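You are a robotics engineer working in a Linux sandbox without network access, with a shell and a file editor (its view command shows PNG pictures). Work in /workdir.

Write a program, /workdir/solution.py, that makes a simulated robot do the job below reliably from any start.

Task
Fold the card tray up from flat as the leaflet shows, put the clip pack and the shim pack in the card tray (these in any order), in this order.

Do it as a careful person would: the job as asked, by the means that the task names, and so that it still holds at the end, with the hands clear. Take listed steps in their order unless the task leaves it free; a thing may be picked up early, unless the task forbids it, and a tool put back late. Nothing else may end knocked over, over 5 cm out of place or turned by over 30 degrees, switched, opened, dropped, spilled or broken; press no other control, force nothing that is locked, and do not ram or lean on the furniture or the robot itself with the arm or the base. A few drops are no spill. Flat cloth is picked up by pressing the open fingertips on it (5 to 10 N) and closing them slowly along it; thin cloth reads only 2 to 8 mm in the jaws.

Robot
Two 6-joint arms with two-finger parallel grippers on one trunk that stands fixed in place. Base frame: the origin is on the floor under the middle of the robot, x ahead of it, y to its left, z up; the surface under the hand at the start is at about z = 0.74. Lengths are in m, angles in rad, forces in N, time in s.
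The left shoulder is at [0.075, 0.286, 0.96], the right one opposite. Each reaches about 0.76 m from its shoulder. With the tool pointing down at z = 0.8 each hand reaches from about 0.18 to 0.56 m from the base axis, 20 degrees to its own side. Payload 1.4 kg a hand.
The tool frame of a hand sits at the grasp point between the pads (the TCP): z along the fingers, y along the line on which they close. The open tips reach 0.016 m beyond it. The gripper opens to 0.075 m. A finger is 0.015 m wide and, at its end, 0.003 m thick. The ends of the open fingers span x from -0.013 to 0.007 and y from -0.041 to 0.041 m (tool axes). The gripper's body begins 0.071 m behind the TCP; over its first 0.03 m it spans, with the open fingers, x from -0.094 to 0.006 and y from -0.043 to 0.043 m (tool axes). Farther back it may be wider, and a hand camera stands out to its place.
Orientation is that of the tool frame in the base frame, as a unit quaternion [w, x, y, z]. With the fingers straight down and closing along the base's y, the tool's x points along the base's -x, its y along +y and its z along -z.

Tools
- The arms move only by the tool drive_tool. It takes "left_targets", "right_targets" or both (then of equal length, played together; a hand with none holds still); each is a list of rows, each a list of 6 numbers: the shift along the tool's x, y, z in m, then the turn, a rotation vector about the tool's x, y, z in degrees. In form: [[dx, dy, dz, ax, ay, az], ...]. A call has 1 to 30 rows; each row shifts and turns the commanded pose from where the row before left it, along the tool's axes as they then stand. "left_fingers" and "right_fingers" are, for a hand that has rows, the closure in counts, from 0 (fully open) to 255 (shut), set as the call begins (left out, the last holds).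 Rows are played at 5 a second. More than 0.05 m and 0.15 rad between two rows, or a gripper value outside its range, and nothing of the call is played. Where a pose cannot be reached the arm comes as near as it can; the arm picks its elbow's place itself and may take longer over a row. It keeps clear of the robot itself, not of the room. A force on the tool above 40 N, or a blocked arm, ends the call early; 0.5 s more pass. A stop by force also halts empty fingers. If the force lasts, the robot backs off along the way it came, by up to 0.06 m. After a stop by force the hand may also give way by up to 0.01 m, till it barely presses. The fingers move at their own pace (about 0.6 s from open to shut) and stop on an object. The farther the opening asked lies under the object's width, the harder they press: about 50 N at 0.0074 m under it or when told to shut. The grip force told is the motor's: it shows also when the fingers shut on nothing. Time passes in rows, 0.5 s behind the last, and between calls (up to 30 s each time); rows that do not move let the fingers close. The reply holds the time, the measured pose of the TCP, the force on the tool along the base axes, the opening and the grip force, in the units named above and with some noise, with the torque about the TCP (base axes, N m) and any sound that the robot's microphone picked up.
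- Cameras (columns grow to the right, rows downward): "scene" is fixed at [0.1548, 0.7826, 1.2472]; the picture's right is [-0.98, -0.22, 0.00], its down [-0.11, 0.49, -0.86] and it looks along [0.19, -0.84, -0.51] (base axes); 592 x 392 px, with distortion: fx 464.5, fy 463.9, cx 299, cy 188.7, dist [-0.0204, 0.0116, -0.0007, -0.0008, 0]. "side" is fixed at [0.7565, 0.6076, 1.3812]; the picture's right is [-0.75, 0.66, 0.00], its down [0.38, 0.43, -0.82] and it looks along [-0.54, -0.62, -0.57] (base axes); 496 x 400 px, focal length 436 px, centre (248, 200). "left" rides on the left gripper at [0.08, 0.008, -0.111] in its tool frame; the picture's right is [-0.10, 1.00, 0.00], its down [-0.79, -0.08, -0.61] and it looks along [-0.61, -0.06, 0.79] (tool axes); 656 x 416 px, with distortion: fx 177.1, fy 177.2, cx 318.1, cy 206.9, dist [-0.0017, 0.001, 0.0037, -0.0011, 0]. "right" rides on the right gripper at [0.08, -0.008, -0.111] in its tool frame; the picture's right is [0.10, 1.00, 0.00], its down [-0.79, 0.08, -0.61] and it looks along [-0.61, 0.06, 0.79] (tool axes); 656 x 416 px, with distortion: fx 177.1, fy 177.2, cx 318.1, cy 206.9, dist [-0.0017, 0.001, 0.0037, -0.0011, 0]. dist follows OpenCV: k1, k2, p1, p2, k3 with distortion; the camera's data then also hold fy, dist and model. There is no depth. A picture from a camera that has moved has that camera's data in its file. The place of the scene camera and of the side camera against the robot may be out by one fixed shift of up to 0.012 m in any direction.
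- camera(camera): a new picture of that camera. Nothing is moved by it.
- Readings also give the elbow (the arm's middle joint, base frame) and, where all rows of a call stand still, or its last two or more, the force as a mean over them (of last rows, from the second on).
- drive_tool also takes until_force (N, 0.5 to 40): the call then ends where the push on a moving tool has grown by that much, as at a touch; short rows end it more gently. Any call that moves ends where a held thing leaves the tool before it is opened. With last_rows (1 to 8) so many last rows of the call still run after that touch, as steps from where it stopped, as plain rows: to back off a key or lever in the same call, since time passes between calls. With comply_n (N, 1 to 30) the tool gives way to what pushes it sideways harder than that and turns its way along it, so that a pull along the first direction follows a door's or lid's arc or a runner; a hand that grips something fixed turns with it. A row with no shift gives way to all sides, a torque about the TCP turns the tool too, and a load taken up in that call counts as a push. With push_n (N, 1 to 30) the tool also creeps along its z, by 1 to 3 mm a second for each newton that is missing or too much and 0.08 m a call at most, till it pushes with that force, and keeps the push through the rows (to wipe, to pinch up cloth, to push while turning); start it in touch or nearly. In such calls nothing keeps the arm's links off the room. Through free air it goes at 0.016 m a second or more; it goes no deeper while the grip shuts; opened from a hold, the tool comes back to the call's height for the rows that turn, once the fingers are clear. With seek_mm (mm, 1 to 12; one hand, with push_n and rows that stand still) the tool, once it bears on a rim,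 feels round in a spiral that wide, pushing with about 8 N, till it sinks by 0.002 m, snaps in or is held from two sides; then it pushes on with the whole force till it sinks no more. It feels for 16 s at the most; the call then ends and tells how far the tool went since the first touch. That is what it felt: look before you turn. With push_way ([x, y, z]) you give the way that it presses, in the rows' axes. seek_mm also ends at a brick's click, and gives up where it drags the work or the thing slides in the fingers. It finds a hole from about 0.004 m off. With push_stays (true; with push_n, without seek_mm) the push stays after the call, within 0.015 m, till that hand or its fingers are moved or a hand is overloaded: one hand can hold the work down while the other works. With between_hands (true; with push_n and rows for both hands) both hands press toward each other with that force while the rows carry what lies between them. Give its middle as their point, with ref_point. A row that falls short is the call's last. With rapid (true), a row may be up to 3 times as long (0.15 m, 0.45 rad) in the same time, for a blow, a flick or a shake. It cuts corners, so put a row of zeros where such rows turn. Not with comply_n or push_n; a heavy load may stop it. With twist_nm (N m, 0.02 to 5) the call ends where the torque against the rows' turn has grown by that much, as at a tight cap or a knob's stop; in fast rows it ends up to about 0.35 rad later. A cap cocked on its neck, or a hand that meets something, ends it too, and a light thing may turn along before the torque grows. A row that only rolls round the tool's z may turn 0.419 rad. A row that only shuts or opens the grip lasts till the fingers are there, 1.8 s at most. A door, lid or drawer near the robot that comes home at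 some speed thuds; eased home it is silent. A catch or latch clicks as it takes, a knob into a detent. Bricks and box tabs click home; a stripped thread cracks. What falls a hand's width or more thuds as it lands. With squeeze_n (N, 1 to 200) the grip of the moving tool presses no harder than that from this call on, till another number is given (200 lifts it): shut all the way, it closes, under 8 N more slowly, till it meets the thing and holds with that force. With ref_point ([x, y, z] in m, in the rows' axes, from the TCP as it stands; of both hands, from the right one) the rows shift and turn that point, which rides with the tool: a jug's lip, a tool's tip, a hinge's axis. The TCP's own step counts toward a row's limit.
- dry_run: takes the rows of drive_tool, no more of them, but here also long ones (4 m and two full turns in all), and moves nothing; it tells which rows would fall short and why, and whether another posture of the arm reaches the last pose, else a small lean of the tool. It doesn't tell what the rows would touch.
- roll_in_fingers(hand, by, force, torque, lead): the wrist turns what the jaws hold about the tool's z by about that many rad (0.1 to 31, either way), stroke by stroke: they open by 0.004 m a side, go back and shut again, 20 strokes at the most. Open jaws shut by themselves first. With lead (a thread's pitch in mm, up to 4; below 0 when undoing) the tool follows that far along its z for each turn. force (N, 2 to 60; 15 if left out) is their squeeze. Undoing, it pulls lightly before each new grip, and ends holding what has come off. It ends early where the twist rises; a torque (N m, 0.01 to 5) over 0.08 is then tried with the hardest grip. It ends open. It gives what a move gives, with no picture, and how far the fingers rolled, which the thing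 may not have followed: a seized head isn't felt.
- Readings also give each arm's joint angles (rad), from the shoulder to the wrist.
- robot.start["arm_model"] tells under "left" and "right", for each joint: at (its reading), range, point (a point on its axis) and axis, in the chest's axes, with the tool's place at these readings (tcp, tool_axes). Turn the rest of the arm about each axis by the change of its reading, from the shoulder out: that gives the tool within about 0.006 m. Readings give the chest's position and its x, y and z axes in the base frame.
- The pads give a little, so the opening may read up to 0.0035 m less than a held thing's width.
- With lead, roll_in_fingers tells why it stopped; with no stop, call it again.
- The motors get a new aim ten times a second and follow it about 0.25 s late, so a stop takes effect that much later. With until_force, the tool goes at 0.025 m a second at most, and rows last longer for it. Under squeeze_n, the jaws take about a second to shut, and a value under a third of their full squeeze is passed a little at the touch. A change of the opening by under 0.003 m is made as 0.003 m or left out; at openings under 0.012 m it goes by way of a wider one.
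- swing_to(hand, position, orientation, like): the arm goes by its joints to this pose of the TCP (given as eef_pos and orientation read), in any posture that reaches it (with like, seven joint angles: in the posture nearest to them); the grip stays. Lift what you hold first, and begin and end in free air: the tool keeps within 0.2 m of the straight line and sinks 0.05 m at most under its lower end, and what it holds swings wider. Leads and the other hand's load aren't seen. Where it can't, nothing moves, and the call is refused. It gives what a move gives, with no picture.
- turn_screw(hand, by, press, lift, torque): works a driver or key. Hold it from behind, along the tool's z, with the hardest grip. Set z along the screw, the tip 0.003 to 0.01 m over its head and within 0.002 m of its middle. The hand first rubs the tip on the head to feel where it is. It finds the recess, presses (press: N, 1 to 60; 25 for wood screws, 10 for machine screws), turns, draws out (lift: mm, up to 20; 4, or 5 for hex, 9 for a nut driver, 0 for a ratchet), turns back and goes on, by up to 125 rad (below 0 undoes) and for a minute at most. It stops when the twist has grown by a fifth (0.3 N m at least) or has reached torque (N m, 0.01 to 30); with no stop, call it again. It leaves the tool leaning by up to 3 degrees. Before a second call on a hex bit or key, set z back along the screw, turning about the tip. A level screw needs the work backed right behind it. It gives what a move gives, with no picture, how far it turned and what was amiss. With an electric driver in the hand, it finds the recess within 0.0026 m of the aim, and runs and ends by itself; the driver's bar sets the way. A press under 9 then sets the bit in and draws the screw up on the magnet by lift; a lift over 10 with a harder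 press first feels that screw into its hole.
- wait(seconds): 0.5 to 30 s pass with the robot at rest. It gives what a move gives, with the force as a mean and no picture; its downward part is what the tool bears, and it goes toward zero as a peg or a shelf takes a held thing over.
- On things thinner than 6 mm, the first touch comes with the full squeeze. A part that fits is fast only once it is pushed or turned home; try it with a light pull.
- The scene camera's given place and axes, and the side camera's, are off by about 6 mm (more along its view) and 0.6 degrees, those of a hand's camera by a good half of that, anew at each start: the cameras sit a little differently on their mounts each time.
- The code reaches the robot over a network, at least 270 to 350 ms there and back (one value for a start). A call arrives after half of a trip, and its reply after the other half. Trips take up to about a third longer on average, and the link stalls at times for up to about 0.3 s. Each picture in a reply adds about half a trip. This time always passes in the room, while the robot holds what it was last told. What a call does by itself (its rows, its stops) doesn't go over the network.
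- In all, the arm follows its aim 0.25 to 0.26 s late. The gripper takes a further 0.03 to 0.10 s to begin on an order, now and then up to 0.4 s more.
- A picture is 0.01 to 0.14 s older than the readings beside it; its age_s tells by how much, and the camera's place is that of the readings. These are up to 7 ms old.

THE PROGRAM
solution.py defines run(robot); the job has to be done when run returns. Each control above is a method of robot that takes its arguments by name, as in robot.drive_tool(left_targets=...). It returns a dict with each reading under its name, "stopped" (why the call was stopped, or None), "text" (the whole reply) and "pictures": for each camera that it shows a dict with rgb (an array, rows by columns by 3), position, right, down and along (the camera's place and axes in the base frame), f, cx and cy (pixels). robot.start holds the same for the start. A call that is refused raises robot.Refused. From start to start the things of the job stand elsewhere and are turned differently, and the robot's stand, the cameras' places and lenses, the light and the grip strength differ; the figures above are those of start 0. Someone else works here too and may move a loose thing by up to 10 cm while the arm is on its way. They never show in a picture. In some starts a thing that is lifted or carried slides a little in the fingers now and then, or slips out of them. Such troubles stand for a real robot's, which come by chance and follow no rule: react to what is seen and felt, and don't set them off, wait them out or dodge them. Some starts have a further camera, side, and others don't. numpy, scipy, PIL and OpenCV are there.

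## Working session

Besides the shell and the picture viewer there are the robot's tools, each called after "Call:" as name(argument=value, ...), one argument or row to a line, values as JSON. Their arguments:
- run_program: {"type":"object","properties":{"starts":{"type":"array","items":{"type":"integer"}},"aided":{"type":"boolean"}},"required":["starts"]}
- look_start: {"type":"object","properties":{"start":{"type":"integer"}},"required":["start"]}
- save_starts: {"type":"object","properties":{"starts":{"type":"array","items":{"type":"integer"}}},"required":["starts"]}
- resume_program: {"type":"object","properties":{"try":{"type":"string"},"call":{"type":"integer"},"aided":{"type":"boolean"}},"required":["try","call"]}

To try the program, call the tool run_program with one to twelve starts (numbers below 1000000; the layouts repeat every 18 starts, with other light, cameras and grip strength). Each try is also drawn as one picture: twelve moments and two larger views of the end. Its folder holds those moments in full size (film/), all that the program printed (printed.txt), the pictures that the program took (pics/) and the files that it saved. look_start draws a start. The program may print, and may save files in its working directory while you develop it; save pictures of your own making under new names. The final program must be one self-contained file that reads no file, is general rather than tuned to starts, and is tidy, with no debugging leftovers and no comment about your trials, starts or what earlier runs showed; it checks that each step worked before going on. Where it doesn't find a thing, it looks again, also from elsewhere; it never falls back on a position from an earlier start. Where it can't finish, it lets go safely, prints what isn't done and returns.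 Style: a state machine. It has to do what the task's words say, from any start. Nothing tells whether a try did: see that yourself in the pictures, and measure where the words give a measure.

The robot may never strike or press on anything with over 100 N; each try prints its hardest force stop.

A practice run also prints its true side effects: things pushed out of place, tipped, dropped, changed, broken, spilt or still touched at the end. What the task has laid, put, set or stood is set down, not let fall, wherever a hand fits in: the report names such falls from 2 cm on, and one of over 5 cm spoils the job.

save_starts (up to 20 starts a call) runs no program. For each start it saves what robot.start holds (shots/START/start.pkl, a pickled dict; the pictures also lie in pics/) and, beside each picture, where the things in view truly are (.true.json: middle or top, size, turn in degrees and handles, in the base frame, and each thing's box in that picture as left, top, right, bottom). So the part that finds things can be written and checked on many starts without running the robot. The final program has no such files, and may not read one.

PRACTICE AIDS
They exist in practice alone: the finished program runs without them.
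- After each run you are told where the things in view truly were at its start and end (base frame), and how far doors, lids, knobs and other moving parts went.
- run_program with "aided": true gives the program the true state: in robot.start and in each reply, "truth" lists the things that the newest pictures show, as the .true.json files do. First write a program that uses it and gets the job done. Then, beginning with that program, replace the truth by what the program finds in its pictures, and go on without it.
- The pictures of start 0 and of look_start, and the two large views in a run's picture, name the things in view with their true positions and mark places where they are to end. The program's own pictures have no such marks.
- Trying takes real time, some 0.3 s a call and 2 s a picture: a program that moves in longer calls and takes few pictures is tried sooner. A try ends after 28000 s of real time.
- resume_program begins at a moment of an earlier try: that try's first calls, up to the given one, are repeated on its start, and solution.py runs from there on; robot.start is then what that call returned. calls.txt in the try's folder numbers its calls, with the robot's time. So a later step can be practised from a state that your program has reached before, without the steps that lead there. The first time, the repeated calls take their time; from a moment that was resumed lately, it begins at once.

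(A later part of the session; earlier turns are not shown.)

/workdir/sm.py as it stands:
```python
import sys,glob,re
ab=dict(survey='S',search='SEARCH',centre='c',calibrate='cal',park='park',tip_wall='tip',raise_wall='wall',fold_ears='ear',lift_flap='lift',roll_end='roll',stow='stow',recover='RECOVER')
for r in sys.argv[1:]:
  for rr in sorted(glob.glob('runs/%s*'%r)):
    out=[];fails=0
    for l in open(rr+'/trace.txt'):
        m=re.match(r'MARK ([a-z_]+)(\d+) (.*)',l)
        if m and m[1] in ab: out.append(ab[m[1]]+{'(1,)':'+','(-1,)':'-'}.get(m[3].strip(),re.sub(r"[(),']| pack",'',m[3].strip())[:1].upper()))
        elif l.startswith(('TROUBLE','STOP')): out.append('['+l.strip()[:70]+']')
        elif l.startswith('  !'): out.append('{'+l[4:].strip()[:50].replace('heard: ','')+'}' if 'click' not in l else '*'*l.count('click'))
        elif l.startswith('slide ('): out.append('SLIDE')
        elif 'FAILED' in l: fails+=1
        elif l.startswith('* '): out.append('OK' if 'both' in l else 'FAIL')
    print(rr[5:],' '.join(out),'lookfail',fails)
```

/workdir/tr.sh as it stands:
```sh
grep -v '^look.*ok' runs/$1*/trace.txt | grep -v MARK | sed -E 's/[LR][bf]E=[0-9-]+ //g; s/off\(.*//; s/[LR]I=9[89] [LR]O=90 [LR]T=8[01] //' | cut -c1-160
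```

Call:
run_program(
  starts=[55,56,57,58,62,63,64,67],
  aided=true,
)

```text
start 55: the program ran to its end; ended at 1336 s after 595 calls; force stops 1, the hardest at 40 N; side effects: none; picture: runs/080_start55/film.png
truly, at the start (base frame, m): card tray middle [0.532, 0.108, 0.741], turned -73.0 degrees; clip pack middle [0.646, 0.534, 0.753], turned -12.0 degrees; card tray inside top [0.536, 0.109, 0.743], turned -73.0 degrees; shim pack middle [0.563, -0.222, 0.751], turned 106.0 degrees; card tray left inner wall middle [0.469, 0.307, 0.741], turned to 0.0 degrees (shut 90.0, open 0.0); card tray left wall top middle [0.48, 0.274, 0.741], turned to 0.0 degrees (shut 90.0, open 0.0); card tray left front ear middle [0.399, 0.207, 0.741], turned to 0.0 degrees (shut 90.0, open 0.0); card tray left outer wall middle [0.49, 0.241, 0.741], turned to 0.0 degrees (shut 90.0, open 0.0)
truly, at the end (base frame, m): card tray middle [0.423, 0.058, 0.741], turned -92.0 degrees; clip pack middle [0.41, 0.103, 0.756], turned -93.0 degrees; card tray inside top [0.427, 0.058, 0.743], turned -92.0 degrees; shim pack middle [0.411, 0.019, 0.754], turned 88.0 degrees; card tray left wall top middle [0.427, 0.163, 0.805], turned to 80.6 degrees (shut 90.0, open 0.0); card tray left front ear middle [0.39, 0.165, 0.771], turned to 89.6 degrees (shut 90.0, open 0.0); card tray left outer wall middle [0.427, 0.167, 0.773], turned to 89.6 degrees (shut 90.0, open 0.0); card tray left inner wall middle [0.426, 0.16, 0.774], turned to 98.6 degrees (shut 90.0, open 0.0); card tray left back ear middle [0.463, 0.162, 0.772], turned to 89.6 degrees (shut 90.0, open 0.0); card tray front wall middle [0.357, 0.061, 0.773], turned to 90.6 degrees (shut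 90.0, open 0.0); card tray right wall top middle [0.419, -0.047, 0.805], turned to 81.3 degrees (shut 90.0, open 0.0); card tray right front ear middle [0.383, -0.045, 0.771], turned to 89.6 degrees (shut 90.0, open 0.0); card tray right outer wall middle [0.419, -0.05, 0.773], turned to 89.6 degrees (shut 90.0, open 0.0); card tray right inner wall middle [0.419, -0.043, 0.774], turned to 98.0 degrees (shut 90.0, open 0.0); card tray right back ear middle [0.456, -0.048, 0.772], turned to 89.6 degrees (shut 90.0, open 0.0); card tray back wall middle [0.489, 0.056, 0.773], turned to 89.6 degrees (shut 90.0, open 0.0)
truly, parts that move: card tray left inner wall turns from 90 (shut) to 0 (open) degrees: 0 at the start, -0.2 to 108.8 on the way, 98.6 at the end; card tray left wall top turns from 90 (shut) to 0 (open) degrees: 0 at the start, 0 to 99.4 on the way, 80.6 at the end; card tray left front ear turns from 90 (shut) to 0 (open) degrees: 0 at the start, -17 to 143.3 on the way, 89.6 at the end; card tray left outer wall turns from 90 (shut) to 0 (open) degrees: 0 at the start, -0.1 to 94.4 on the way, 89.6 at the end; card tray front wall turns from 90 (shut) to 0 (open) degrees: 0 at the start, 0 to 142.6 on the way, 90.6 at the end; card tray right front ear turns from 90 (shut) to 0 (open) degrees: 0 at the start, -17 to 154.8 on the way, 89.6 at the end; card tray left back ear turns from 90 (shut) to 0 (open) degrees: 0 at the start, -13.5 to 146 on the way, 89.6 at the end; card tray right inner wall turns from 90 (shut) to 0 (open) degrees: 0 at the start, -0.1 to 110.6 on the way, 98 at the end
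STOP 172 stopped in row 1 (left hand): the force on the tool passed its limit at 40 N (the readings are from after the 
TROUBLE tip wall: stopped in row 1 (left hand): the force on the tool passed its limit at 40 N (the readings are from after the stop); the commanded pose is now the measured one
* The tray is folded and both packs are in it.

start 56: the program ran to its end; ended at 1257 s after 566 calls; force stops 0; side effects: none; picture: runs/080_start56/film.png
truly, at the start (base frame, m): card tray middle [0.532, 0.065, 0.741], turned -78.0 degrees; clip pack middle [0.59, 0.339, 0.753], turned 156.0 degrees; card tray inside top [0.536, 0.066, 0.743], turned -78.0 degrees; shim pack middle [0.522, -0.262, 0.751], turned 42.0 degrees; card tray left front ear middle [0.41, 0.177, 0.741], turned to 0.0 degrees (shut 90.0, open 0.0); card tray front wall middle [0.436, 0.045, 0.741], turned to 0.0 degrees (shut 90.0, open 0.0); card tray left outer wall middle [0.503, 0.202, 0.741], turned to 0.0 degrees (shut 90.0, open 0.0); card tray left wall top middle [0.496, 0.236, 0.741], turned to 0.0 degrees (shut 90.0, open 0.0); card tray left inner wall middle [0.489, 0.27, 0.741], turned to 0.0 degrees (shut 90.0, open 0.0); card tray right front ear middle [0.465, -0.087, 0.741], turned to 0.0 degrees (shut 90.0, open 0.0); card tray left back ear middle [0.599, 0.217, 0.741], turned to 0.0 degrees (shut 90.0, open 0.0); card tray back wall middle [0.628, 0.085, 0.741], turned to 0.0 degrees (shut 90.0, open 0.0); card tray right outer wall middle [0.561, -0.072, 0.741], turned to 0.0 degrees (shut 90.0, open 0.0); card tray right wall top middle [0.568, -0.106, 0.741], turned to 0.0 degrees (shut 90.0, open 0.0)
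truly, at the end (base frame, m): card tray middle [0.433, 0.049, 0.741], turned -93.0 degrees; clip pack middle [0.424, 0.091, 0.756], turned 86.0 degrees; card tray inside top [0.437, 0.049, 0.743], turned -93.0 degrees; shim pack middle [0.417, 0.008, 0.754], turned 88.0 degrees; card tray left wall top middle [0.438, 0.154, 0.805], turned to 80.3 degrees (shut 90.0, open 0.0); card tray left front ear middle [0.402, 0.156, 0.771], turned to 89.6 degrees (shut 90.0, open 0.0); card tray left outer wall middle [0.438, 0.158, 0.773], turned to 89.6 degrees (shut 90.0, open 0.0); card tray left inner wall middle [0.438, 0.151, 0.775], turned to 99.0 degrees (shut 90.0, open 0.0); card tray left back ear middle [0.475, 0.152, 0.771], turned to 89.6 degrees (shut 90.0, open 0.0); card tray right wall top middle [0.427, -0.056, 0.805], turned to 80.6 degrees (shut 90.0, open 0.0); card tray front wall middle [0.367, 0.053, 0.773], turned to 90.7 degrees (shut 90.0, open 0.0); card tray right front ear middle [0.391, -0.054, 0.771], turned to 89.6 degrees (shut 90.0, open 0.0); card tray right outer wall middle [0.427, -0.059, 0.773], turned to 89.6 degrees (shut 90.0, open 0.0); card tray right inner wall middle [0.427, -0.052, 0.774], turned to 98.7 degrees (shut 90.0, open 0.0); card tray right back ear middle [0.463, -0.057, 0.771], turned to 89.6 degrees (shut 90.0, open 0.0); card tray back wall middle [0.499, 0.046, 0.773], turned to 90.3 degrees (shut 90.0, open 0.0)
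truly, parts that move: card tray left front ear turns from 90 (shut) to 0 (open) degrees: 0 at the start, -9.2 to 148.3 on the way, 89.6 at the end; card tray front wall turns from 90 (shut) to 0 (open) degrees: 0 at the start, 0 to 139.3 on the way, 90.7 at the end; card tray left outer wall turns from 90 (shut) to 0 (open) degrees: 0 at the start, -0.1 to 96.8 on the way, 89.6 at the end; card tray left wall top turns from 90 (shut) to 0 (open) degrees: 0 at the start, -0.1 to 98.2 on the way, 80.3 at the end; card tray left inner wall turns from 90 (shut) to 0 (open) degrees: 0 at the start, -0.2 to 111.9 on the way, 99 at the end; card tray right front ear turns from 90 (shut) to 0 (open) degrees: 0 at the start, -9.2 to 144.1 on the way, 89.6 at the end; card tray left back ear turns from 90 (shut) to 0 (open) degrees: 0 at the start, -4.1 to 151.5 on the way, 89.6 at the end; card tray back wall turns from 90 (shut) to 0 (open) degrees: 0 at the start, 0 to 136.7 on the way, 90.3 at the end
* The tray is folded and both packs are in it.

start 57: the program ran to its end; ended at 1289 s after 579 calls; force stops 0; side effects: none; picture: runs/080_start57/film.png
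truly, at the start (base frame, m): card tray middle [0.359, 0.169, 0.741], turned -62.0 degrees; clip pack middle [0.448, 0.469, 0.753], turned -74.0 degrees; card tray inside top [0.363, 0.17, 0.743], turned -62.0 degrees; shim pack middle [0.45, -0.2, 0.751], turned 65.0 degrees; card tray left inner wall middle [0.26, 0.353, 0.741], turned to 0.0 degrees (shut 90.0, open 0.0); card tray left wall top middle [0.276, 0.322, 0.741], turned to 0.0 degrees (shut 90.0, open 0.0); card tray left back ear middle [0.381, 0.333, 0.741], turned to 0.0 degrees (shut 90.0, open 0.0); card tray left outer wall middle [0.293, 0.292, 0.741], turned to 0.0 degrees (shut 90.0, open 0.0); card tray left front ear middle [0.21, 0.241, 0.741], turned to 0.0 degrees (shut 90.0, open 0.0); card tray right front ear middle [0.338, 0.004, 0.741], turned to 0.0 degrees (shut 90.0, open 0.0); card tray right inner wall middle [0.459, -0.016, 0.741], turned to 0.0 degrees (shut 90.0, open 0.0)
truly, at the end (base frame, m): card tray middle [0.392, 0.06, 0.741], turned -90.0 degrees; clip pack middle [0.386, 0.1, 0.756], turned -90.0 degrees; card tray inside top [0.396, 0.06, 0.743], turned -90.0 degrees; shim pack middle [0.377, 0.018, 0.754], turned 90.0 degrees; card tray left wall top middle [0.392, 0.165, 0.805], turned to 80.1 degrees (shut 90.0, open 0.0); card tray left front ear middle [0.356, 0.165, 0.771], turned to 89.6 degrees (shut 90.0, open 0.0); card tray left outer wall middle [0.392, 0.169, 0.773], turned to 89.6 degrees (shut 90.0, open 0.0); card tray left inner wall middle [0.392, 0.162, 0.775], turned to 99.2 degrees (shut 90.0, open 0.0); card tray left back ear middle [0.428, 0.165, 0.772], turned to 89.6 degrees (shut 90.0, open 0.0); card tray front wall middle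 [0.325, 0.06, 0.773], turned to 90.7 degrees (shut 90.0, open 0.0); card tray right wall top middle [0.391, -0.045, 0.805], turned to 81.2 degrees (shut 90.0, open 0.0); card tray right front ear middle [0.355, -0.045, 0.771], turned to 89.6 degrees (shut 90.0, open 0.0); card tray right outer wall middle [0.391, -0.048, 0.773], turned to 89.6 degrees (shut 90.0, open 0.0); card tray right inner wall middle [0.391, -0.041, 0.774], turned to 98.1 degrees (shut 90.0, open 0.0); card tray right back ear middle [0.428, -0.045, 0.772], turned to 89.6 degrees (shut 90.0, open 0.0); card tray back wall middle [0.458, 0.06, 0.773], turned to 90.1 degrees (shut 90.0, open 0.0)
truly, parts that move: card tray left inner wall turns from 90 (shut) to 0 (open) degrees: 0 at the start, 0 to 107.2 on the way, 99.2 at the end; card tray left wall top turns from 90 (shut) to 0 (open) degrees: 0 at the start, 0 to 96.7 on the way, 80.1 at the end; card tray left back ear turns from 90 (shut) to 0 (open) degrees: 0 at the start, -14.9 to 143.6 on the way, 89.6 at the end; card tray left outer wall turns from 90 (shut) to 0 (open) degrees: 0 at the start, -0.1 to 94.9 on the way, 89.6 at the end; card tray left front ear turns from 90 (shut) to 0 (open) degrees: 0 at the start, -9.8 to 152.4 on the way, 89.6 at the end; card tray right front ear turns from 90 (shut) to 0 (open) degrees: 0 at the start, -9.8 to 159.7 on the way, 89.6 at the end; card tray right inner wall turns from 90 (shut) to 0 (open) degrees: 0 at the start, -0.2 to 111.2 on the way, 98.1 at the end; card tray front wall turns from 90 (shut) to 0 (open) degrees: 0 at the start, 0 to 139.6 on the way, 90.7 at the end
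* The tray is folded and both packs are in it.

start 58: the program ran to its end; ended at 1259 s after 564 calls; force stops 0; side effects: none; picture: runs/080_start58/film.png
truly, at the start (base frame, m): card tray middle [0.325, -0.054, 0.741], turned -68.0 degrees; clip pack middle [0.509, 0.183, 0.753], turned 165.0 degrees; card tray inside top [0.328, -0.053, 0.743], turned -68.0 degrees; shim pack middle [0.42, -0.408, 0.751], turned 172.0 degrees; card tray left inner wall middle [0.245, 0.139, 0.741], turned to 0.0 degrees (shut 90.0, open 0.0); card tray left wall top middle [0.258, 0.108, 0.741], turned to 0.0 degrees (shut 90.0, open 0.0); card tray left back ear middle [0.363, 0.107, 0.741], turned to 0.0 degrees (shut 90.0, open 0.0); card tray left outer wall middle [0.271, 0.075, 0.741], turned to 0.0 degrees (shut 90.0, open 0.0); card tray right inner wall middle [0.404, -0.248, 0.741], turned to 0.0 degrees (shut 90.0, open 0.0); card tray right front ear middle [0.286, -0.216, 0.741], turned to 0.0 degrees (shut 90.0, open 0.0); card tray right wall top middle [0.391, -0.216, 0.741], turned to 0.0 degrees (shut 90.0, open 0.0)
truly, at the end (base frame, m): card tray middle [0.379, -0.023, 0.741], turned -92.0 degrees; clip pack middle [0.372, 0.021, 0.756], turned 90.0 degrees; card tray inside top [0.383, -0.023, 0.743], turned -92.0 degrees; shim pack middle [0.363, -0.063, 0.754], turned 95.0 degrees; card tray right wall top middle [0.376, -0.128, 0.805], turned to 80.2 degrees (shut 90.0, open 0.0); card tray right front ear middle [0.34, -0.127, 0.771], turned to 89.6 degrees (shut 90.0, open 0.0); card tray right outer wall middle [0.376, -0.131, 0.773], turned to 89.6 degrees (shut 90.0, open 0.0); card tray right inner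 wall middle [0.376, -0.124, 0.775], turned to 99.0 degrees (shut 90.0, open 0.0); card tray right back ear middle [0.413, -0.129, 0.772], turned to 89.6 degrees (shut 90.0, open 0.0); card tray left wall top middle [0.383, 0.082, 0.805], turned to 81.7 degrees (shut 90.0, open 0.0); card tray left outer wall middle [0.383, 0.086, 0.773], turned to 89.6 degrees (shut 90.0, open 0.0); card tray left inner wall middle [0.382, 0.079, 0.774], turned to 97.6 degrees (shut 90.0, open 0.0); card tray left back ear middle [0.419, 0.081, 0.772], turned to 89.6 degrees (shut 90.0, open 0.0); card tray front wall middle [0.313, -0.021, 0.773], turned to 90.8 degrees (shut 90.0, open 0.0); card tray back wall middle [0.446, -0.025, 0.773], turned to 89.2 degrees (shut 90.0, open 0.0)
truly, parts that move: card tray left inner wall turns from 90 (shut) to 0 (open) degrees: 0 at the start, 0 to 109.3 on the way, 97.6 at the end; card tray left wall top turns from 90 (shut) to 0 (open) degrees: 0 at the start, 0 to 99.3 on the way, 81.7 at the end; card tray left back ear turns from 90 (shut) to 0 (open) degrees: 0 at the start, -13.6 to 142.7 on the way, 89.6 at the end; card tray left outer wall turns from 90 (shut) to 0 (open) degrees: 0 at the start, -0.1 to 94.4 on the way, 89.6 at the end; card tray right inner wall turns from 90 (shut) to 0 (open) degrees: 0 at the start, -0.2 to 109.7 on the way, 99 at the end; card tray right front ear turns from 90 (shut) to 0 (open) degrees: 0 at the start, -13.7 to 146.5 on the way, 89.6 at the end; card tray right wall top turns from 90 (shut) to 0 (open) degrees: 0 at the start, 0 to 99.8 on the way, 80.2 at the end; card tray right outer wall turns from 90 (shut) to 0 (open) degrees: 0 at the start, -0.1 to 90.4 on the way, 89.6 at the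 end
  c /= stddev[:, None]
  c /= stddev[None, :]
* The tray is folded and both packs are in it.

start 62: the program ran to its end; ended at 1682 s after 762 calls; force stops 0; side effects: none; picture: runs/080_start62/film.png
truly, at the start (base frame, m): card tray middle [0.414, 0.068, 0.741], turned -117.0 degrees; clip pack middle [0.532, 0.338, 0.753], turned -13.0 degrees; card tray inside top [0.417, 0.066, 0.743], turned -117.0 degrees; shim pack middle [0.445, -0.287, 0.751], turned 75.0 degrees; card tray right front ear middle [0.267, -0.008, 0.741], turned to 0.0 degrees (shut 90.0, open 0.0); card tray right wall top middle [0.335, -0.088, 0.741], turned to 0.0 degrees (shut 90.0, open 0.0); card tray right inner wall middle [0.319, -0.118, 0.741], turned to 0.0 degrees (shut 90.0, open 0.0); card tray right outer wall middle [0.35, -0.057, 0.741], turned to 0.0 degrees (shut 90.0, open 0.0); card tray right back ear middle [0.439, -0.096, 0.741], turned to 0.0 degrees (shut 90.0, open 0.0); card tray front wall middle [0.326, 0.113, 0.741], turned to 0.0 degrees (shut 90.0, open 0.0); card tray back wall middle [0.501, 0.023, 0.741], turned to 0.0 degrees (shut 90.0, open 0.0); card tray left front ear middle [0.389, 0.232, 0.741], turned to 0.0 degrees (shut 90.0, open 0.0); card tray left outer wall middle [0.477, 0.193, 0.741], turned to 0.0 degrees (shut 90.0, open 0.0); card tray left inner wall middle [0.509, 0.254, 0.741], turned to 0.0 degrees (shut 90.0, open 0.0); card tray left back ear middle [0.561, 0.144, 0.741], turned to 0.0 degrees (shut 90.0, open 0.0); card tray left wall top middle [0.493, 0.224, 0.741], turned to 0.0 degrees (shut 90.0, open 0.0)
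truly, at the end (base frame, m): card tray middle [0.409, 0.051, 0.741], turned -91.0 degrees; clip pack middle [0.399, 0.094, 0.756], turned -91.0 degrees; card tray inside top [0.413, 0.051, 0.743], turned -91.0 degrees; shim pack middle [0.398, 0.008, 0.754], turned 89.0 degrees; card tray left wall top middle [0.411, 0.157, 0.805], turned to 79.4 degrees (shut 90.0, open 0.0); card tray left front ear middle [0.375, 0.157, 0.771], turned to 89.6 degrees (shut 90.0, open 0.0); card tray left outer wall middle [0.412, 0.16, 0.773], turned to 89.7 degrees (shut 90.0, open 0.0); card tray left inner wall middle [0.411, 0.153, 0.775], turned to 99.9 degrees (shut 90.0, open 0.0); card tray left back ear middle [0.448, 0.156, 0.771], turned to 89.6 degrees (shut 90.0, open 0.0); card tray front wall middle [0.343, 0.053, 0.773], turned to 90.7 degrees (shut 90.0, open 0.0); card tray right wall top middle [0.406, -0.054, 0.805], turned to 81.1 degrees (shut 90.0, open 0.0); card tray right front ear middle [0.37, -0.053, 0.771], turned to 89.6 degrees (shut 90.0, open 0.0); card tray right outer wall middle [0.406, -0.057, 0.773], turned to 89.6 degrees (shut 90.0, open 0.0); card tray right inner wall middle [0.407, -0.05, 0.774], turned to 98.1 degrees (shut 90.0, open 0.0); card tray right back ear middle [0.443, -0.055, 0.771], turned to 89.6 degrees (shut 90.0, open 0.0); card tray back wall middle [0.475, 0.05, 0.773], turned to 90.4 degrees (shut 90.0, open 0.0)
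truly, parts that move: card tray right front ear turns from 90 (shut) to 0 (open) degrees: 0 at the start, -1.3 to 146.8 on the way, 89.6 at the end; card tray right wall top turns from 90 (shut) to 0 (open) degrees: 0 at the start, -0.1 to 99.5 on the way, 81.1 at the end; card tray right inner wall turns from 90 (shut) to 0 (open) degrees: 0 at the start, -0.1 to 108.9 on the way, 98.1 at the end; card tray right outer wall turns from 90 (shut) to 0 (open) degrees: 0 at the start, -0.1 to 90.4 on the way, 89.6 at the end; card tray right back ear turns from 90 (shut) to 0 (open) degrees: 0 at the start, -1.7 to 141.4 on the way, 89.6 at the end; card tray front wall turns from 90 (shut) to 0 (open) degrees: 0 at the start, 0 to 132.9 on the way, 90.7 at the end; card tray back wall turns from 90 (shut) to 0 (open) degrees: 0 at the start, 0 to 135.2 on the way, 90.4 at the end; card tray left front ear turns from 90 (shut) to 0 (open) degrees: 0 at the start, -1.3 to 144.3 on the way, 89.6 at the end
* The tray is folded and both packs are in it.

start 63: the program ran to its end; ended at 1225 s after 543 calls; force stops 0; side effects: none; picture: runs/080_start63/film.png
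truly, at the start (base frame, m): card tray middle [0.434, -0.064, 0.741], turned 97.0 degrees; clip pack middle [0.506, 0.283, 0.753], turned -169.0 degrees; card tray inside top [0.43, -0.065, 0.743], turned 97.0 degrees; shim pack middle [0.532, -0.528, 0.751], turned -110.0 degrees; card tray right back ear middle [0.32, 0.057, 0.741], turned to 0.0 degrees (shut 90.0, open 0.0); card tray left back ear middle [0.355, -0.211, 0.741], turned to 0.0 degrees (shut 90.0, open 0.0); card tray right outer wall middle [0.416, 0.074, 0.741], turned to 0.0 degrees (shut 90.0, open 0.0); card tray right wall top middle [0.411, 0.109, 0.741], turned to 0.0 degrees (shut 90.0, open 0.0); card tray left wall top middle [0.456, -0.238, 0.741], turned to 0.0 degrees (shut 90.0, open 0.0); card tray left outer wall middle [0.452, -0.203, 0.741], turned to 0.0 degrees (shut 90.0, open 0.0); card tray left inner wall middle [0.46, -0.272, 0.741], turned to 0.0 degrees (shut 90.0, open 0.0); card tray right inner wall middle [0.407, 0.143, 0.741], turned to 0.0 degrees (shut 90.0, open 0.0); card tray back wall middle [0.336, -0.077, 0.741], turned to 0.0 degrees (shut 90.0, open 0.0); card tray right front ear middle [0.512, 0.082, 0.741], turned to 0.0 degrees (shut 90.0, open 0.0); card tray left front ear middle [0.547, -0.186, 0.741], turned to 0.0 degrees (shut 90.0, open 0.0); card tray front wall middle [0.531, -0.052, 0.741], turned to 0.0 degrees (shut 90.0, open 0.0)
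truly, at the end (base frame, m): card tray middle [0.392, -0.015, 0.741], turned 89.0 degrees; clip pack middle [0.382, 0.025, 0.756], turned 89.0 degrees; card tray inside top [0.388, -0.015, 0.743], turned 89.0 degrees; shim pack middle [0.376, -0.059, 0.754], turned -91.0 degrees; card tray left wall top middle [0.39, -0.121, 0.805], turned to 80.5 degrees (shut 90.0, open 0.0); card tray left back ear middle [0.354, -0.12, 0.771], turned to 89.6 degrees (shut 90.0, open 0.0); card tray left outer wall middle [0.39, -0.124, 0.773], turned to 89.6 degrees (shut 90.0, open 0.0); card tray left inner wall middle [0.39, -0.117, 0.774], turned to 98.8 degrees (shut 90.0, open 0.0); card tray left front ear middle [0.427, -0.121, 0.772], turned to 89.6 degrees (shut 90.0, open 0.0); card tray right wall top middle [0.393, 0.09, 0.805], turned to 80.7 degrees (shut 90.0, open 0.0); card tray right back ear middle [0.357, 0.09, 0.771], turned to 89.6 degrees (shut 90.0, open 0.0); card tray right outer wall middle [0.393, 0.093, 0.773], turned to 89.6 degrees (shut 90.0, open 0.0); card tray right inner wall middle [0.393, 0.086, 0.774], turned to 98.6 degrees (shut 90.0, open 0.0); card tray right front ear middle [0.43, 0.089, 0.772], turned to 89.6 degrees (shut 90.0, open 0.0); card tray back wall middle [0.326, -0.015, 0.773], turned to 90.7 degrees (shut 90.0, open 0.0); card tray front wall middle [0.459, -0.016, 0.773], turned to 89.2 degrees (shut 90.0, open 0.0)
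truly, parts that move: card tray right back ear turns from 90 (shut) to 0 (open) degrees: 0 at the start, -13.9 to 149.1 on the way, 89.6 at the end; card tray left back ear turns from 90 (shut) to 0 (open) degrees: 0 at the start, -13.9 to 153 on the way, 89.6 at the end; card tray right outer wall turns from 90 (shut) to 0 (open) degrees: 0 at the start, -0.1 to 94.3 on the way, 89.6 at the end; card tray right wall top turns from 90 (shut) to 0 (open) degrees: 0 at the start, 0 to 99 on the way, 80.7 at the end; card tray left wall top turns from 90 (shut) to 0 (open) degrees: 0 at the start, 0 to 99.8 on the way, 80.5 at the end; card tray left outer wall turns from 90 (shut) to 0 (open) degrees: 0 at the start, -0.1 to 90.4 on the way, 89.6 at the end; card tray left inner wall turns from 90 (shut) to 0 (open) degrees: 0 at the start, -0.2 to 109.6 on the way, 98.8 at the end; card tray right inner wall turns from 90 (shut) to 0 (open) degrees: 0 at the start, -0.2 to 106.9 on the way, 98.6 at the end
* The tray is folded and both packs are in it.

start 64: the program ran to its end; ended at 1258 s after 564 calls; force stops 0; side effects: none; picture: runs/080_start64/film.png
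truly, at the start (base frame, m): card tray middle [0.454, -0.05, 0.741], turned -108.0 degrees; clip pack middle [0.385, 0.352, 0.753], turned -138.0 degrees; card tray inside top [0.458, -0.052, 0.743], turned -108.0 degrees; shim pack middle [0.346, -0.343, 0.751], turned -30.0 degrees; card tray front wall middle [0.361, -0.02, 0.741], turned to 0.0 degrees (shut 90.0, open 0.0); card tray left front ear middle [0.404, 0.108, 0.741], turned to 0.0 degrees (shut 90.0, open 0.0); card tray left outer wall middle [0.498, 0.083, 0.741], turned to 0.0 degrees (shut 90.0, open 0.0); card tray right front ear middle [0.32, -0.148, 0.741], turned to 0.0 degrees (shut 90.0, open 0.0); card tray left wall top middle [0.508, 0.116, 0.741], turned to 0.0 degrees (shut 90.0, open 0.0); card tray left inner wall middle [0.519, 0.149, 0.741], turned to 0.0 degrees (shut 90.0, open 0.0); card tray right inner wall middle [0.389, -0.249, 0.741], turned to 0.0 degrees (shut 90.0, open 0.0); card tray right wall top middle [0.4, -0.217, 0.741], turned to 0.0 degrees (shut 90.0, open 0.0); card tray right outer wall middle [0.411, -0.183, 0.741], turned to 0.0 degrees (shut 90.0, open 0.0); card tray left back ear middle [0.588, 0.048, 0.741], turned to 0.0 degrees (shut 90.0, open 0.0); card tray back wall middle [0.547, -0.081, 0.741], turned to 0.0 degrees (shut 90.0, open 0.0)
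truly, at the end (base frame, m): card tray middle [0.395, -0.018, 0.741], turned -92.0 degrees; clip pack middle [0.386, 0.024, 0.756], turned -92.0 degrees; card tray inside top [0.399, -0.018, 0.743], turned -92.0 degrees; shim pack middle [0.378, -0.058, 0.754], turned -91.0 degrees; card tray right wall top middle [0.391, -0.123, 0.805], turned to 81.2 degrees (shut 90.0, open 0.0); card tray right front ear middle [0.354, -0.121, 0.771], turned to 89.6 degrees (shut 90.0, open 0.0); card tray right outer wall middle [0.391, -0.126, 0.773], turned to 89.6 degrees (shut 90.0, open 0.0); card tray right inner wall middle [0.391, -0.119, 0.774], turned to 98.1 degrees (shut 90.0, open 0.0); card tray right back ear middle [0.427, -0.124, 0.772], turned to 89.6 degrees (shut 90.0, open 0.0); card tray left wall top middle [0.399, 0.087, 0.805], turned to 80.3 degrees (shut 90.0, open 0.0); card tray left front ear middle [0.363, 0.089, 0.771], turned to 89.6 degrees (shut 90.0, open 0.0); card tray left outer wall middle [0.399, 0.091, 0.773], turned to 89.6 degrees (shut 90.0, open 0.0); card tray left inner wall middle [0.399, 0.084, 0.775], turned to 98.9 degrees (shut 90.0, open 0.0); card tray left back ear middle [0.435, 0.086, 0.772], turned to 89.6 degrees (shut 90.0, open 0.0); card tray front wall middle [0.329, -0.015, 0.773], turned to 90.7 degrees (shut 90.0, open 0.0); card tray back wall middle [0.461, -0.02, 0.773], turned to 89.8 degrees (shut 90.0, open 0.0)
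truly, parts that move: card tray front wall turns from 90 (shut) to 0 (open) degrees: 0 at the start, 0 to 139.9 on the way, 90.7 at the end; card tray left front ear turns from 90 (shut) to 0 (open) degrees: 0 at the start, -10.4 to 144.9 on the way, 89.6 at the end; card tray left outer wall turns from 90 (shut) to 0 (open) degrees: 0 at the start, -0.1 to 94.8 on the way, 89.6 at the end; card tray right front ear turns from 90 (shut) to 0 (open) degrees: 0 at the start, -10.4 to 145.7 on the way, 89.6 at the end; card tray left wall top turns from 90 (shut) to 0 (open) degrees: 0 at the start, 0 to 99.2 on the way, 80.3 at the end; card tray left inner wall turns from 90 (shut) to 0 (open) degrees: 0 at the start, -0.2 to 111.1 on the way, 98.9 at the end; card tray right inner wall turns from 90 (shut) to 0 (open) degrees: 0 at the start, -0.2 to 106 on the way, 98.1 at the end; card tray right wall top turns from 90 (shut) to 0 (open) degrees: 0 at the start, 0 to 99.4 on the way, 81.2 at the end
* The tray is folded and both packs are in it.

start 67: the program ran to its end; ended at 1275 s after 556 calls; force stops 0; side effects: none; picture: runs/080_start67/film.png
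truly, at the start (base frame, m): card tray middle [0.505, 0.031, 0.741], turned -110.0 degrees; clip pack middle [0.562, 0.328, 0.753], turned -21.0 degrees; card tray inside top [0.508, 0.029, 0.743], turned -110.0 degrees; shim pack middle [0.597, -0.29, 0.751], turned -6.0 degrees; card tray right inner wall middle [0.432, -0.166, 0.741], turned to 0.0 degrees (shut 90.0, open 0.0); card tray right wall top middle [0.444, -0.133, 0.741], turned to 0.0 degrees (shut 90.0, open 0.0); card tray left front ear middle [0.461, 0.191, 0.741], turned to 0.0 degrees (shut 90.0, open 0.0)
truly, at the end (base frame, m): card tray middle [0.409, 0.015, 0.741], turned -93.0 degrees; clip pack middle [0.401, 0.058, 0.756], turned -94.0 degrees; card tray inside top [0.413, 0.014, 0.743], turned -93.0 degrees; shim pack middle [0.39, -0.026, 0.754], turned -94.0 degrees; card tray left wall top middle [0.415, 0.12, 0.805], turned to 81.0 degrees (shut 90.0, open 0.0); card tray left outer wall middle [0.415, 0.123, 0.773], turned to 89.6 degrees (shut 90.0, open 0.0); card tray right wall top middle [0.402, -0.09, 0.805], turned to 81.1 degrees (shut 90.0, open 0.0); card tray left inner wall middle [0.415, 0.116, 0.774], turned to 98.3 degrees (shut 90.0, open 0.0); card tray right outer wall middle [0.402, -0.094, 0.773], turned to 89.6 degrees (shut 90.0, open 0.0); card tray right inner wall middle [0.402, -0.087, 0.774], turned to 98.2 degrees (shut 90.0, open 0.0); card tray left back ear middle [0.451, 0.117, 0.771], turned to 89.6 degrees (shut 90.0, open 0.0); card tray right back ear middle [0.438, -0.093, 0.771], turned to 89.6 degrees (shut 90.0, open 0.0); card tray front wall middle [0.343, 0.019, 0.773], turned to 90.8 degrees (shut 90.0, open 0.0); card tray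 back wall middle [0.475, 0.01, 0.773], turned to 90.4 degrees (shut 90.0, open 0.0)
truly, parts that move: card tray right inner wall turns from 90 (shut) to 0 (open) degrees: 0 at the start, -0.2 to 109.8 on the way, 98.2 at the end; card tray right wall top turns from 90 (shut) to 0 (open) degrees: 0 at the start, 0 to 99.4 on the way, 81.1 at the end; card tray left front ear turns from 90 (shut) to 0 (open) degrees: 0 at the start, -19.1 to 148.9 on the way, 89.6 at the end; card tray right front ear turns from 90 (shut) to 0 (open) degrees: 0 at the start, -19.1 to 146.8 on the way, 89.6 at the end; card tray front wall turns from 90 (shut) to 0 (open) degrees: 0 at the start, 0 to 143.4 on the way, 90.8 at the end; card tray right outer wall turns from 90 (shut) to 0 (open) degrees: 0 at the start, -0.1 to 90.4 on the way, 89.6 at the end; card tray right back ear turns from 90 (shut) to 0 (open) degrees: 0 at the start, -16 to 142 on the way, 89.6 at the end; card tray left outer wall turns from 90 (shut) to 0 (open) degrees: 0 at the start, -0.1 to 94 on the way, 89.6 at the end
* The tray is folded and both packs are in it.
```

```bash
cd /workdir && python3 sm.py 080; bash tr.sh 080_start55 | grep -B8 -A4 '^STOP' | cut -c1-140; grep -h -E '^(grip \(|carried|low|open)' runs/080_*/trace.txt | sed -E 's/\|.*//' | grep -E '^(low|carried)' | awk '{print $1,$6,$7,$8,$9,$10,$NF}' | paste - - | head -20
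```

```text
080_start55 S c c cal tip- tip- wall- tip+ [STOP 172 stopped in row 1 (left hand): the force on the tool passed it] [TROUBLE tip wall: stopped in row 1 (left hand): the force on the tool ] RECOVER tip+ tip+ wall+ ear+ ear- lift+ roll+ ** lift- roll- ** stowC SLIDE stowC stowS OK lookfail 1
080_start56 S c cal tip- tip- wall- tip+ tip+ wall+ c ear+ ear- lift+ roll+ ** lift- roll- ** stowC stowS OK lookfail 2
080_start57 S parkS c c cal tip- tip- wall- tip+ tip+ wall+ ear+ ear- lift+ roll+ ** lift- roll- ** stowC stowS OK lookfail 2
080_start58 S parkC c cal tip- tip- wall- tip+ tip+ wall+ ear+ ear- lift+ roll+ ** lift- roll- ** stowC stowS OK lookfail 5
080_start62 S parkS c c cal tip- tip- wall- c tip+ tip+ tip+ wall+ c wall+ c ear+ ear- lift+ roll+ roll+ ** lift- roll- ** stowC stowS OK lookfail 1
080_start63 S c cal tip- tip- wall- tip+ tip+ wall+ ear+ ear- lift+ roll+ ** lift- roll- ** stowC stowS OK lookfail 1
080_start64 S parkS c cal tip- tip- wall- tip+ tip+ wall+ ear+ ear- lift+ roll+ ** lift- roll- ** stowC stowS OK lookfail 1
080_start67 S c cal tip- tip- wall- tip+ tip+ wall+ ear+ ear- lift+ roll+ ** lift- roll- ** stowC stowS SLIDE stowS OK lookfail 1
up33 141 l p(-80 50 13) e(2 -8 5) F(-8 0 3) w75.2 | f=31 tray(426 57 -3) 
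up50 142 l p(-68 50 28) e(2 -8 3) F(-4 -1 -3) w75.2 | f=49 tray(426 57 -3) 
up70 143 l p(-62 50 36) e(0 -8 6) F(-9 0 0) w58.4 | f=66 tray(426 57 -3) 
up90 144 l p(-39 50 40) e(15 -8 5) F(-9 1 0) w40.4 | f=98 tray(426 57 -3) 
up115 145 l p(-11 51 33) e(17 -7 -5) F(-12 1 1) w40.8 | f=130 tray(428 57 -4) 
up150 146 l p(-5 53 29) e(3 -5 5) F(0 -1 11) w40.8 | f=141 tray(428 57 -4) 
M 161 W 84 0 E 0 0 0 0 L 0 0 0 R 0 0 0 <- T W 82 0 E -5 -5 0 0 L 0 0 0 R 0 0 0 tray(428 57 -4) 
pinch 171 l p(105 64 -7) e(8 -2 -5) F(-4 0 26) w13.6 | f=82 tray(428 57 -4) 
STOP 172 stopped in row 1 (left hand): the force on the tool passed its limit at 40 N (the readings are from after the 
TROUBLE tip wall: stopped in row 1 (left hand): the force on the tool passed its limit at 40 N (the readings are from after the stop); the c
M 188 W 83 0 E 0 0 0 0 L 0 0 0 R 0 0 0 <- T W 82 0 E -5 -5 1 0 L 0 0 0 R 0 0 0 tray(427 57 -4) 
pinch 199 l p(96 65 -8) e(-1 -1 -6) F(-2 1 26) w63.2 | f=82 tray(428 57 -4) 
lift12 200 l p(92 67 0) e(-3 1 -6) F(4 0 20) w62.8 | b=15 f=82 tray(428 57 -4) 
carried T(406 104 828 -1 1) w51.2	low T(406 104 751 -1 1) w51.2
carried T(403 13 823 -1 3) w54.4	low T(410 18 762 -2 0) w54.4
carried T(425 90 830 -3 1) w51.5	low T(424 92 753 -4 1) w51.5
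carried T(415 7 828 -2 2) w54.6	low T(416 8 759 -2 1) w54.6
carried T(411 -396 824 -16 2) w54.3	low T(412 -396 755 -16 1) w54.3
carried T(384 100 833 0 1) w51.5	low T(385 99 762 0 1) w51.5
carried T(375 18 834 0 1) w54.3	low T(376 17 754 0 1) w54.3
carried T(413 400 826 16 1) w51.5	low T(417 401 751 16 1) w51.5
carried T(376 25 836 -2 1) w51.5	low T(374 26 762 -2 0) w51.5
carried T(358 -65 830 -3 1) w54.6	low T(359 -64 753 -3 1) w54.6
carried T(418 -400 822 -16 2) w54.2	low T(421 -401 751 -15 1) w54.2
carried T(396 96 831 0 1) w51.4	low T(397 96 754 -1 1) w51.4
carried T(395 9 829 -1 2) w54.2	low T(398 8 759 -1 1) w54.2
carried T(380 27 834 -1 1) w51.3	low T(382 25 758 -1 1) w51.3
carried T(375 -59 827 -1 2) w54.4	low T(375 -59 753 -1 1) w54.4
carried T(420 -398 826 -16 2) w54.6	low T(420 -399 750 -17 2) w54.6
carried T(386 24 836 -3 1) w51.3	low T(386 25 756 -2 1) w51.3
carried T(378 -57 834 -2 1) w54.3	low T(377 -59 758 -2 1) w54.3
carried T(400 58 832 -4 1) w51.4	low T(400 58 755 -4 1) w51.4
carried T(389 -27 829 -3 1) w54.5	low T(390 -26 757 -4 1) w54.5
```

```bash
cd /workdir && bash tr.sh 080_start62 | awk '/^M /{c++} c>=4 && c<=14' | grep -v -E '^(swept|ear|beside)' | cut -c1-135 | sed -E 's/ <- T/ <-/' | head -90; grep -h FAILED runs/080_start58/trace.txt | cut -c1-100
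```

```text
M 182 W 77 0 E 0 0 0 0 L 0 0 0 R 0 0 0 <- W 76 0 E -1 -1 0 0 L 0 0 0 R 0 0 0 tray(419 61 -8) 
M 204 W 77 0 E 0 0 0 0 L 0 0 0 R 0 0 0 <- W 76 0 E -1 -1 0 0 L 0 -0 0 R 0 -0 0 tray(410 60 -1) 
pinch 215 l p(95 66 -10) e(-2 -0 -8) F(4 -2 25) w62.3 | f=76 tray(410 60 -1) 
lift12 216 l p(93 67 -0) e(-2 1 -7) F(4 -2 19) w59.8 | b=14 f=76 tray(410 60 -1) 
lift22 217 l p(87 67 2) e(-8 1 -9) F(3 -1 17) w48.6 | b=2 f=76 tray(411 61 -1) 
M 229 W 76 3 E 0 0 0 0 L 0 0 0 R 0 0 0 <- W 75 3 E -1 -1 0 0 L 0 -0 0 R 0 -0 0 tray(397 59 0) 
pinch 240 l p(95 65 -9) e(-2 -1 -7) F(-1 1 25) w62.6 | b=4 f=75 tray(397 59 0) 
lift12 241 l p(94 67 0) e(-2 1 -6) F(4 -1 18) w59.8 | b=16 f=75 tray(397 59 0) 
lift22 242 l p(91 67 5) e(-4 1 -6) F(4 -1 18) w59.8 | b=25 f=75 tray(397 59 0) 
M 254 W 76 7 E 0 0 0 0 L 0 0 0 R 0 0 0 <- W 75 9 E -1 -1 0 0 L 0 -0 0 R 0 -0 0 tray(394 59 1) 
pinch 265 l p(96 67 -8) e(-1 1 -6) F(-0 1 25) w59.5 | b=9 f=75 tray(394 59 1) 
lift14 266 l p(91 68 1) e(-5 2 -6) F(4 -1 18) w59.5 | b=24 f=75 tray(394 59 1) 
lift28 267 l p(89 69 8) e(-5 3 -6) F(4 -0 17) w58.8 | b=37 f=75 tray(394 59 1) 
lift42 268 l p(86 68 14) e(-3 2 -5) F(-1 2 21) w58.1 | b=52 f=75 tray(394 59 1) 
M 280 W 76 24 E 0 0 0 0 L 0 0 0 R 0 0 0 <- W 75 27 E -1 -1 0 0 L 0 -0 0 R 0 -0 0 tray(393 58 1) 
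up24 292 l p(83 62 -0) e(-3 4 -3) F(7 -1 -1) w74.9 | b=28 f=75 tray(393 59 1) 
up35 293 l p(78 62 8) e(-3 4 -4) F(8 -1 -3) w74.9 | b=36 f=75 tray(393 59 1) 
up50 294 l p(69 62 22) e(-1 4 -3) F(8 -1 -3) w74.9 | b=49 f=75 tray(393 59 1) 
up70 295 l p(67 62 29) e(4 3 -1) F(8 -1 -2) w58.4 | b=64 f=75 tray(393 59 1) 
up90 296 l p(52 61 34) e(-2 3 -1) F(7 0 -0) w40.6 | b=89 f=75 tray(393 59 1) 
up115 297 l p(8 67 24) e(-21 9 -14) F(8 -1 1) w40.9 | b=117 f=75 tray(379 62 8) 
up150 298 l p(9 68 16) e(1 9 -9) F(2 1 8) w40.9 | b=119 f=75 tray(378 62 8) 
M 313 W 75 70 E 15 0 0 0 L 0 0 0 R 0 0 0 <- W 75 69 E -1 -1 0 0 L 0 -0 0 R 0 -0 0 tray(372 63 11) 
M 335 W 76 70 E 0 0 0 0 L 0 0 0 R 0 0 0 <- W 75 68 E -1 -1 0 0 L 0 0 0 R 0 -0 0 tray(397 57 2) 
up70 347 l p(49 64 26) e(-13 6 -9) F(6 -2 -1) w58.1 | b=83 f=75 tray(397 57 2) 
up90 348 l p(44 63 23) e(-10 5 -9) F(6 -1 -2) w40.3 | b=101 f=75 tray(397 57 2) 
up115 349 l p(12 70 22) e(-17 12 -16) F(8 -0 -1) w40.3 | b=117 f=75 tray(384 61 9) 
up150 350 l p(4 68 16) e(-4 10 -8) F(1 1 10) w40.3 | b=135 f=75 tray(383 61 9) 
M 365 W 75 78 E 9 1 0 0 L 0 0 0 R 0 0 0 <- W 75 77 E -1 -1 -1 -1 L 0 0 0 R 0 -0 0 tray(383 61 10) 
M 387 W 76 78 E 0 0 0 0 L 0 0 0 R 0 0 0 <- W 75 77 E -1 -1 -1 -1 L 0 0 0 R 0 -0 0 tray(406 54 -1) 
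M 419 W 75 73 E 78 0 79 0 L 0 0 0 R 0 0 0 <- W 74 73 E 77 -1 76 -1 L 0 0 0 R 0 -0 0 tray(406 54 -1) 
M 451 W 75 74 E 78 74 79 77 L 0 0 0 R 0 0 0 <- W 74 73 E 77 77 76 76 L 0 0 0 R 0 -0 0 tray(406 54 -1) 
pinch 465 l p(-6 202 -6) e(0 4 -3) F(3 -1 22) w72.4 | b=73 f=74 tray(406 54 -1) 
lift 468 l p(-5 201 11) e(1 5 -4) F(-0 2 19) w62.6 | LI=22 LT=8 b=73 f=74 tray(406 54 -1) 
p0 475 l p(-0 206 17) e(6 15 -1) F(4 4 -0) w50.4 | LI=9 b=73 f=74 tray(406 54 -1) 
p1 476 l p(-3 133 112) e(3 7 -4) F(5 3 -0) w50.8 | LI=18 LO=54 LT=9 b=73 f=74 tray(406 54 -1) 
look l 10 FAILED q0.00 a1.00 s2 tip (-0 -0 0) tray(325 -54 22) off(-0 -1 0)
look l 13 FAILED q0.95 a1.00 s4 tip (-0 0 -0) tray(325 -54 22) off(1 0 0)
look l 475 FAILED q0.67 a0.59 s3 tip (-1 -1 -0) tray(388 -18 -4) off(-8 -1 -1)
look l 497 FAILED q0.66 a0.75 s1 tip (0 0 0) tray(381 -16 -3) off(-5 1 -1)
look r 502 FAILED q0.64 a0.72 s1 tip (0 0 0) tray(381 -16 -3) off(-5 1 -0)
```

```bash
cd /workdir && bash tr.sh 080_start62 | awk '/^p1 476/{f=1} f' | head -44 | cut -c1-135 | sed -E 's/ <- T/ <-/'; echo; for r in runs/080_*; do grep -E '^up150' $r/trace.txt | sed -E 's/.*\| //; s/off.*//; s/[LR][bf]E=[0-9-]+ //g' | tr '\n' ';'; echo; done
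```

```text
p1 476 l p(-3 133 112) e(3 7 -4) F(5 3 -0) w50.8 | LI=18 LO=54 LT=9 b=73 f=74 tray(406 54 -1) 
M 489 W 75 75 E 79 72 80 77 L 22 1 11 R 0 0 0 <- W 74 73 E 77 77 76 76 L 23 1 10 R 0 -0 0 tray(406 54 -1) 
roll 499 l p(-6 215 37) e(-0 2 -2) F(4 2 -2) w16.1 | LI=10 LO=24 b=73 f=74 tray(406 54 -1) 
roll 500 l p(-6 195 54) e(-0 5 -3) F(4 4 -3) w30.1 | LI=12 LO=37 LT=3 b=73 f=74 tray(406 54 -1) 
roll 501 l p(-6 160 65) e(-0 4 -2) F(5 4 -2) w30.1 | LI=13 LO=58 LT=4 b=73 f=73 tray(406 54 -1) 
roll 502 l p(-7 119 77) e(-1 -3 2) F(5 2 -1) w30.1 | LI=13 LO=85 LT=4 b=73 f=72 tray(406 54 -1) 
roll 503 l p(-8 102 74) e(-2 -4 -1) F(5 4 -1) w30.1 | LI=15 LO=94 LT=7 b=73 f=72 tray(406 54 -1) 
roll 504 l p(-8 93 69) e(-2 -7 1) F(2 2 2) w36.0 | LI=23 LO=97 LT=22 b=72 f=71 tray(406 54 -1) 
roll 505 l p(-7 93 64) e(-1 -6 -0) F(1 1 2) w40.3 | LI=23 LO=96 LT=38 b=71 f=70 tray(406 54 -1) 
roll 506 l p(-8 89 65) e(-2 2 -2) F(1 2 0) w60.2 | LI=21 LO=98 LT=38 b=70 f=69 tray(406 54 -1) 
r1 506 l p(-8 89 65) e(-2 2 -2) F(1 2 0) w60.2 | LI=21 LO=98 LT=38 b=70 f=69 tray(406 54 -1) 
grip 513 r p(-62 -63 25) e(4 -1 1) F(-4 -2 1) w2.1 | LI=25 LO=90 LT=41 b=69 f=92 tray(408 44 -1) TILT1 
grip 520 r p(70 -61 25) e(3 1 1) F(7 4 0) w2.1 | LI=21 LO=90 LT=40 b=90 f=82 tray(412 40 -1) 
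roll 522 l p(-8 76 55) e(-2 -7 -2) F(-5 3 3) w60.2 | LI=28 LO=90 LT=64 b=90 f=83 tray(412 40 -1) 
roll 523 l p(-7 77 42) e(-1 -8 -3) F(-3 4 3) w57.4 | LI=32 LO=90 LT=78 b=90 f=84 tray(412 40 -1) 
roll 524 l p(-7 81 28) e(-1 -6 -3) F(-1 -0 5) w49.3 | LI=39 LO=90 LT=90 b=90 f=85 tray(412 39 -1) 
roll 525 l p(-7 87 21) e(-1 -6 -3) F(-0 -2 5) w36.0 | LI=49 LO=90 LT=96 b=90 f=85 tray(412 39 -1) 
r2 525 l p(-7 87 21) e(-1 -6 -3) F(-0 -2 5) w36.0 | LI=49 LO=90 LT=96 b=90 f=85 tray(412 39 -1) 
shut 526 l p(-7 100 18) e(-1 -4 -1) F(6 -3 8) w8.4 | LI=112 LO=90 LT=68 b=90 f=84 tray(412 38 -1) 
slide 528 l p(-7 100 17) e(-1 -5 1) F(-2 -1 11) w9.1 | LI=106 LO=90 LT=74 b=90 f=84 tray(412 38 -1) 
slide 529 l p(-7 100 2) e(-1 -5 -10) F(0 -1 7) w9.5 | LI=101 LO=90 LT=79 b=90 f=84 tray(412 38 -1) 
slide 530 l p(-8 100 -3) e(-2 -5 -12) F(-0 -2 11) w9.5 | LI=101 LO=90 LT=80 b=90 f=84 tray(412 39 -1) 
shut 531 l p(-9 102 -1) e(-3 -2 -20) F(1 -1 -5) w8.4 | LI=101 LO=90 LT=80 b=90 f=84 tray(411 39 -1) 
slide 533 l p(-9 102 -3) e(-3 -4 -19) F(-0 -2 7) w9.1 | LI=101 LO=90 LT=80 b=90 f=84 tray(410 39 -1) 
slide 534 l p(-9 102 -4) e(-3 -4 -16) F(2 -3 11) w9.1 | LI=100 LO=90 LT=80 b=90 f=84 tray(410 39 -1) 
slide 535 l p(-9 102 -4) e(-3 -4 -13) F(-0 -3 14) w9.1 | LI=100 LO=90 LT=80 b=90 f=84 tray(410 39 -1) 
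M 550 W 85 89 E 87 72 86 74 L 99 66 83 R 0 1 0 <- W 84 89 E 90 77 90 75 L 90 80 100 R 1 -0 0 tray(407 40 -1) 
roll 560 l p(-7 133 56) e(-1 2 -3) F(5 2 -2) w59.8 | LI=100 LO=90 LT=80 b=88 f=84 tray(407 40 -1) 
roll 561 l p(-9 97 62) e(-3 -6 -0) F(5 2 -3) w59.8 | LI=100 LO=90 LT=80 b=88 f=84 tray(407 40 -1) 
roll 562 l p(-9 84 58) e(-3 -8 -2) F(1 0 -3) w59.8 | LI=100 LO=90 LT=80 b=84 f=84 tray(407 40 -1) 
roll 563 l p(-9 87 46) e(-3 0 -10) F(-3 2 -0) w59.8 | LI=100 LO=90 LT=80 b=84 f=84 tray(407 40 -1) 
r1 563 l p(-9 87 46) e(-3 0 -10) F(-3 2 -0) w59.8 | LI=100 LO=90 LT=80 b=84 f=84 tray(407 40 -1) 
grip 570 r p(-62 -60 27) e(4 2 3) F(-3 -2 1) w2.1 | LI=100 LO=90 LT=80 b=84 f=90 tray(408 41 0) TILT2 
grip 577 r p(68 -62 22) e(0 0 -2) F(7 3 0) w2.1 | LI=100 LO=90 LT=80 b=89 f=84 tray(410 41 0) 
roll 579 l p(-6 79 50) e(0 -4 -7) F(-5 4 1) w59.8 | LI=100 LO=90 LT=80 b=90 f=84 tray(409 41 0) 
roll 580 l p(-6 81 37) e(0 -4 -8) F(-5 3 2) w57.0 | LI=100 LO=90 LT=80 b=90 f=84 tray(409 41 0) 
  ! 581 heard: click, click
roll 581 l p(-9 86 20) e(-3 -1 -11) F(1 -0 1) w49.0 | LI=100 LO=90 LT=80 b=90 f=87 tray(409 40 0) 
roll 582 l p(-10 93 13) e(-4 0 -11) F(0 -0 2) w36.0 | LI=100 LO=90 LT=80 b=90 f=88 tray(409 40 0) 
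r2 582 l p(-10 93 13) e(-4 0 -11) F(0 -0 2) w36.0 | LI=100 LO=90 LT=80 b=90 f=88 tray(409 40 0) 
shut 583 l p(-9 102 13) e(-3 -2 -6) F(3 -3 5) w8.4 | LI=101 LO=90 LT=79 b=90 f=88 tray(408 39 0) 
slide 585 l p(-9 103 12) e(-3 -3 -4) F(-1 -1 10) w9.1 | LI=101 LO=90 LT=79 b=90 f=88 tray(408 39 0) 
slide 586 l p(-10 103 2) e(-4 -2 -10) F(-1 -1 9) w9.5 | LI=101 LO=90 LT=80 b=90 f=88 tray(408 40 0) 
slide 587 l p(-10 103 -3) e(-4 -2 -12) F(-1 -2 10) w9.5 | LI=101 LO=90 LT=80 b=90 f=88 tray(408 40 0) 

f=141 tray(428 57 -4) ;b=139 f=82 tray(417 61 1) ;
f=138 tray(424 56 1) ;b=136 f=80 tray(407 59 8) ;
f=139 tray(401 63 -5) ;b=140 f=80 tray(391 65 0) ;
f=140 tray(395 -18 2) ;b=139 f=81 tray(385 -21 -3) ;
f=133 tray(414 62 -5) ;b=119 f=75 tray(378 62 8) ;b=135 f=75 tray(383 61 9) ;
b=140 tray(395 -14 3) ;b=81 f=139 tray(387 -16 -1) ;
f=139 tray(401 -12 2) ;b=139 f=80 tray(394 -15 -2) ;
f=141 tray(409 12 -6) ;b=140 f=83 tray(405 15 -2) ;
```

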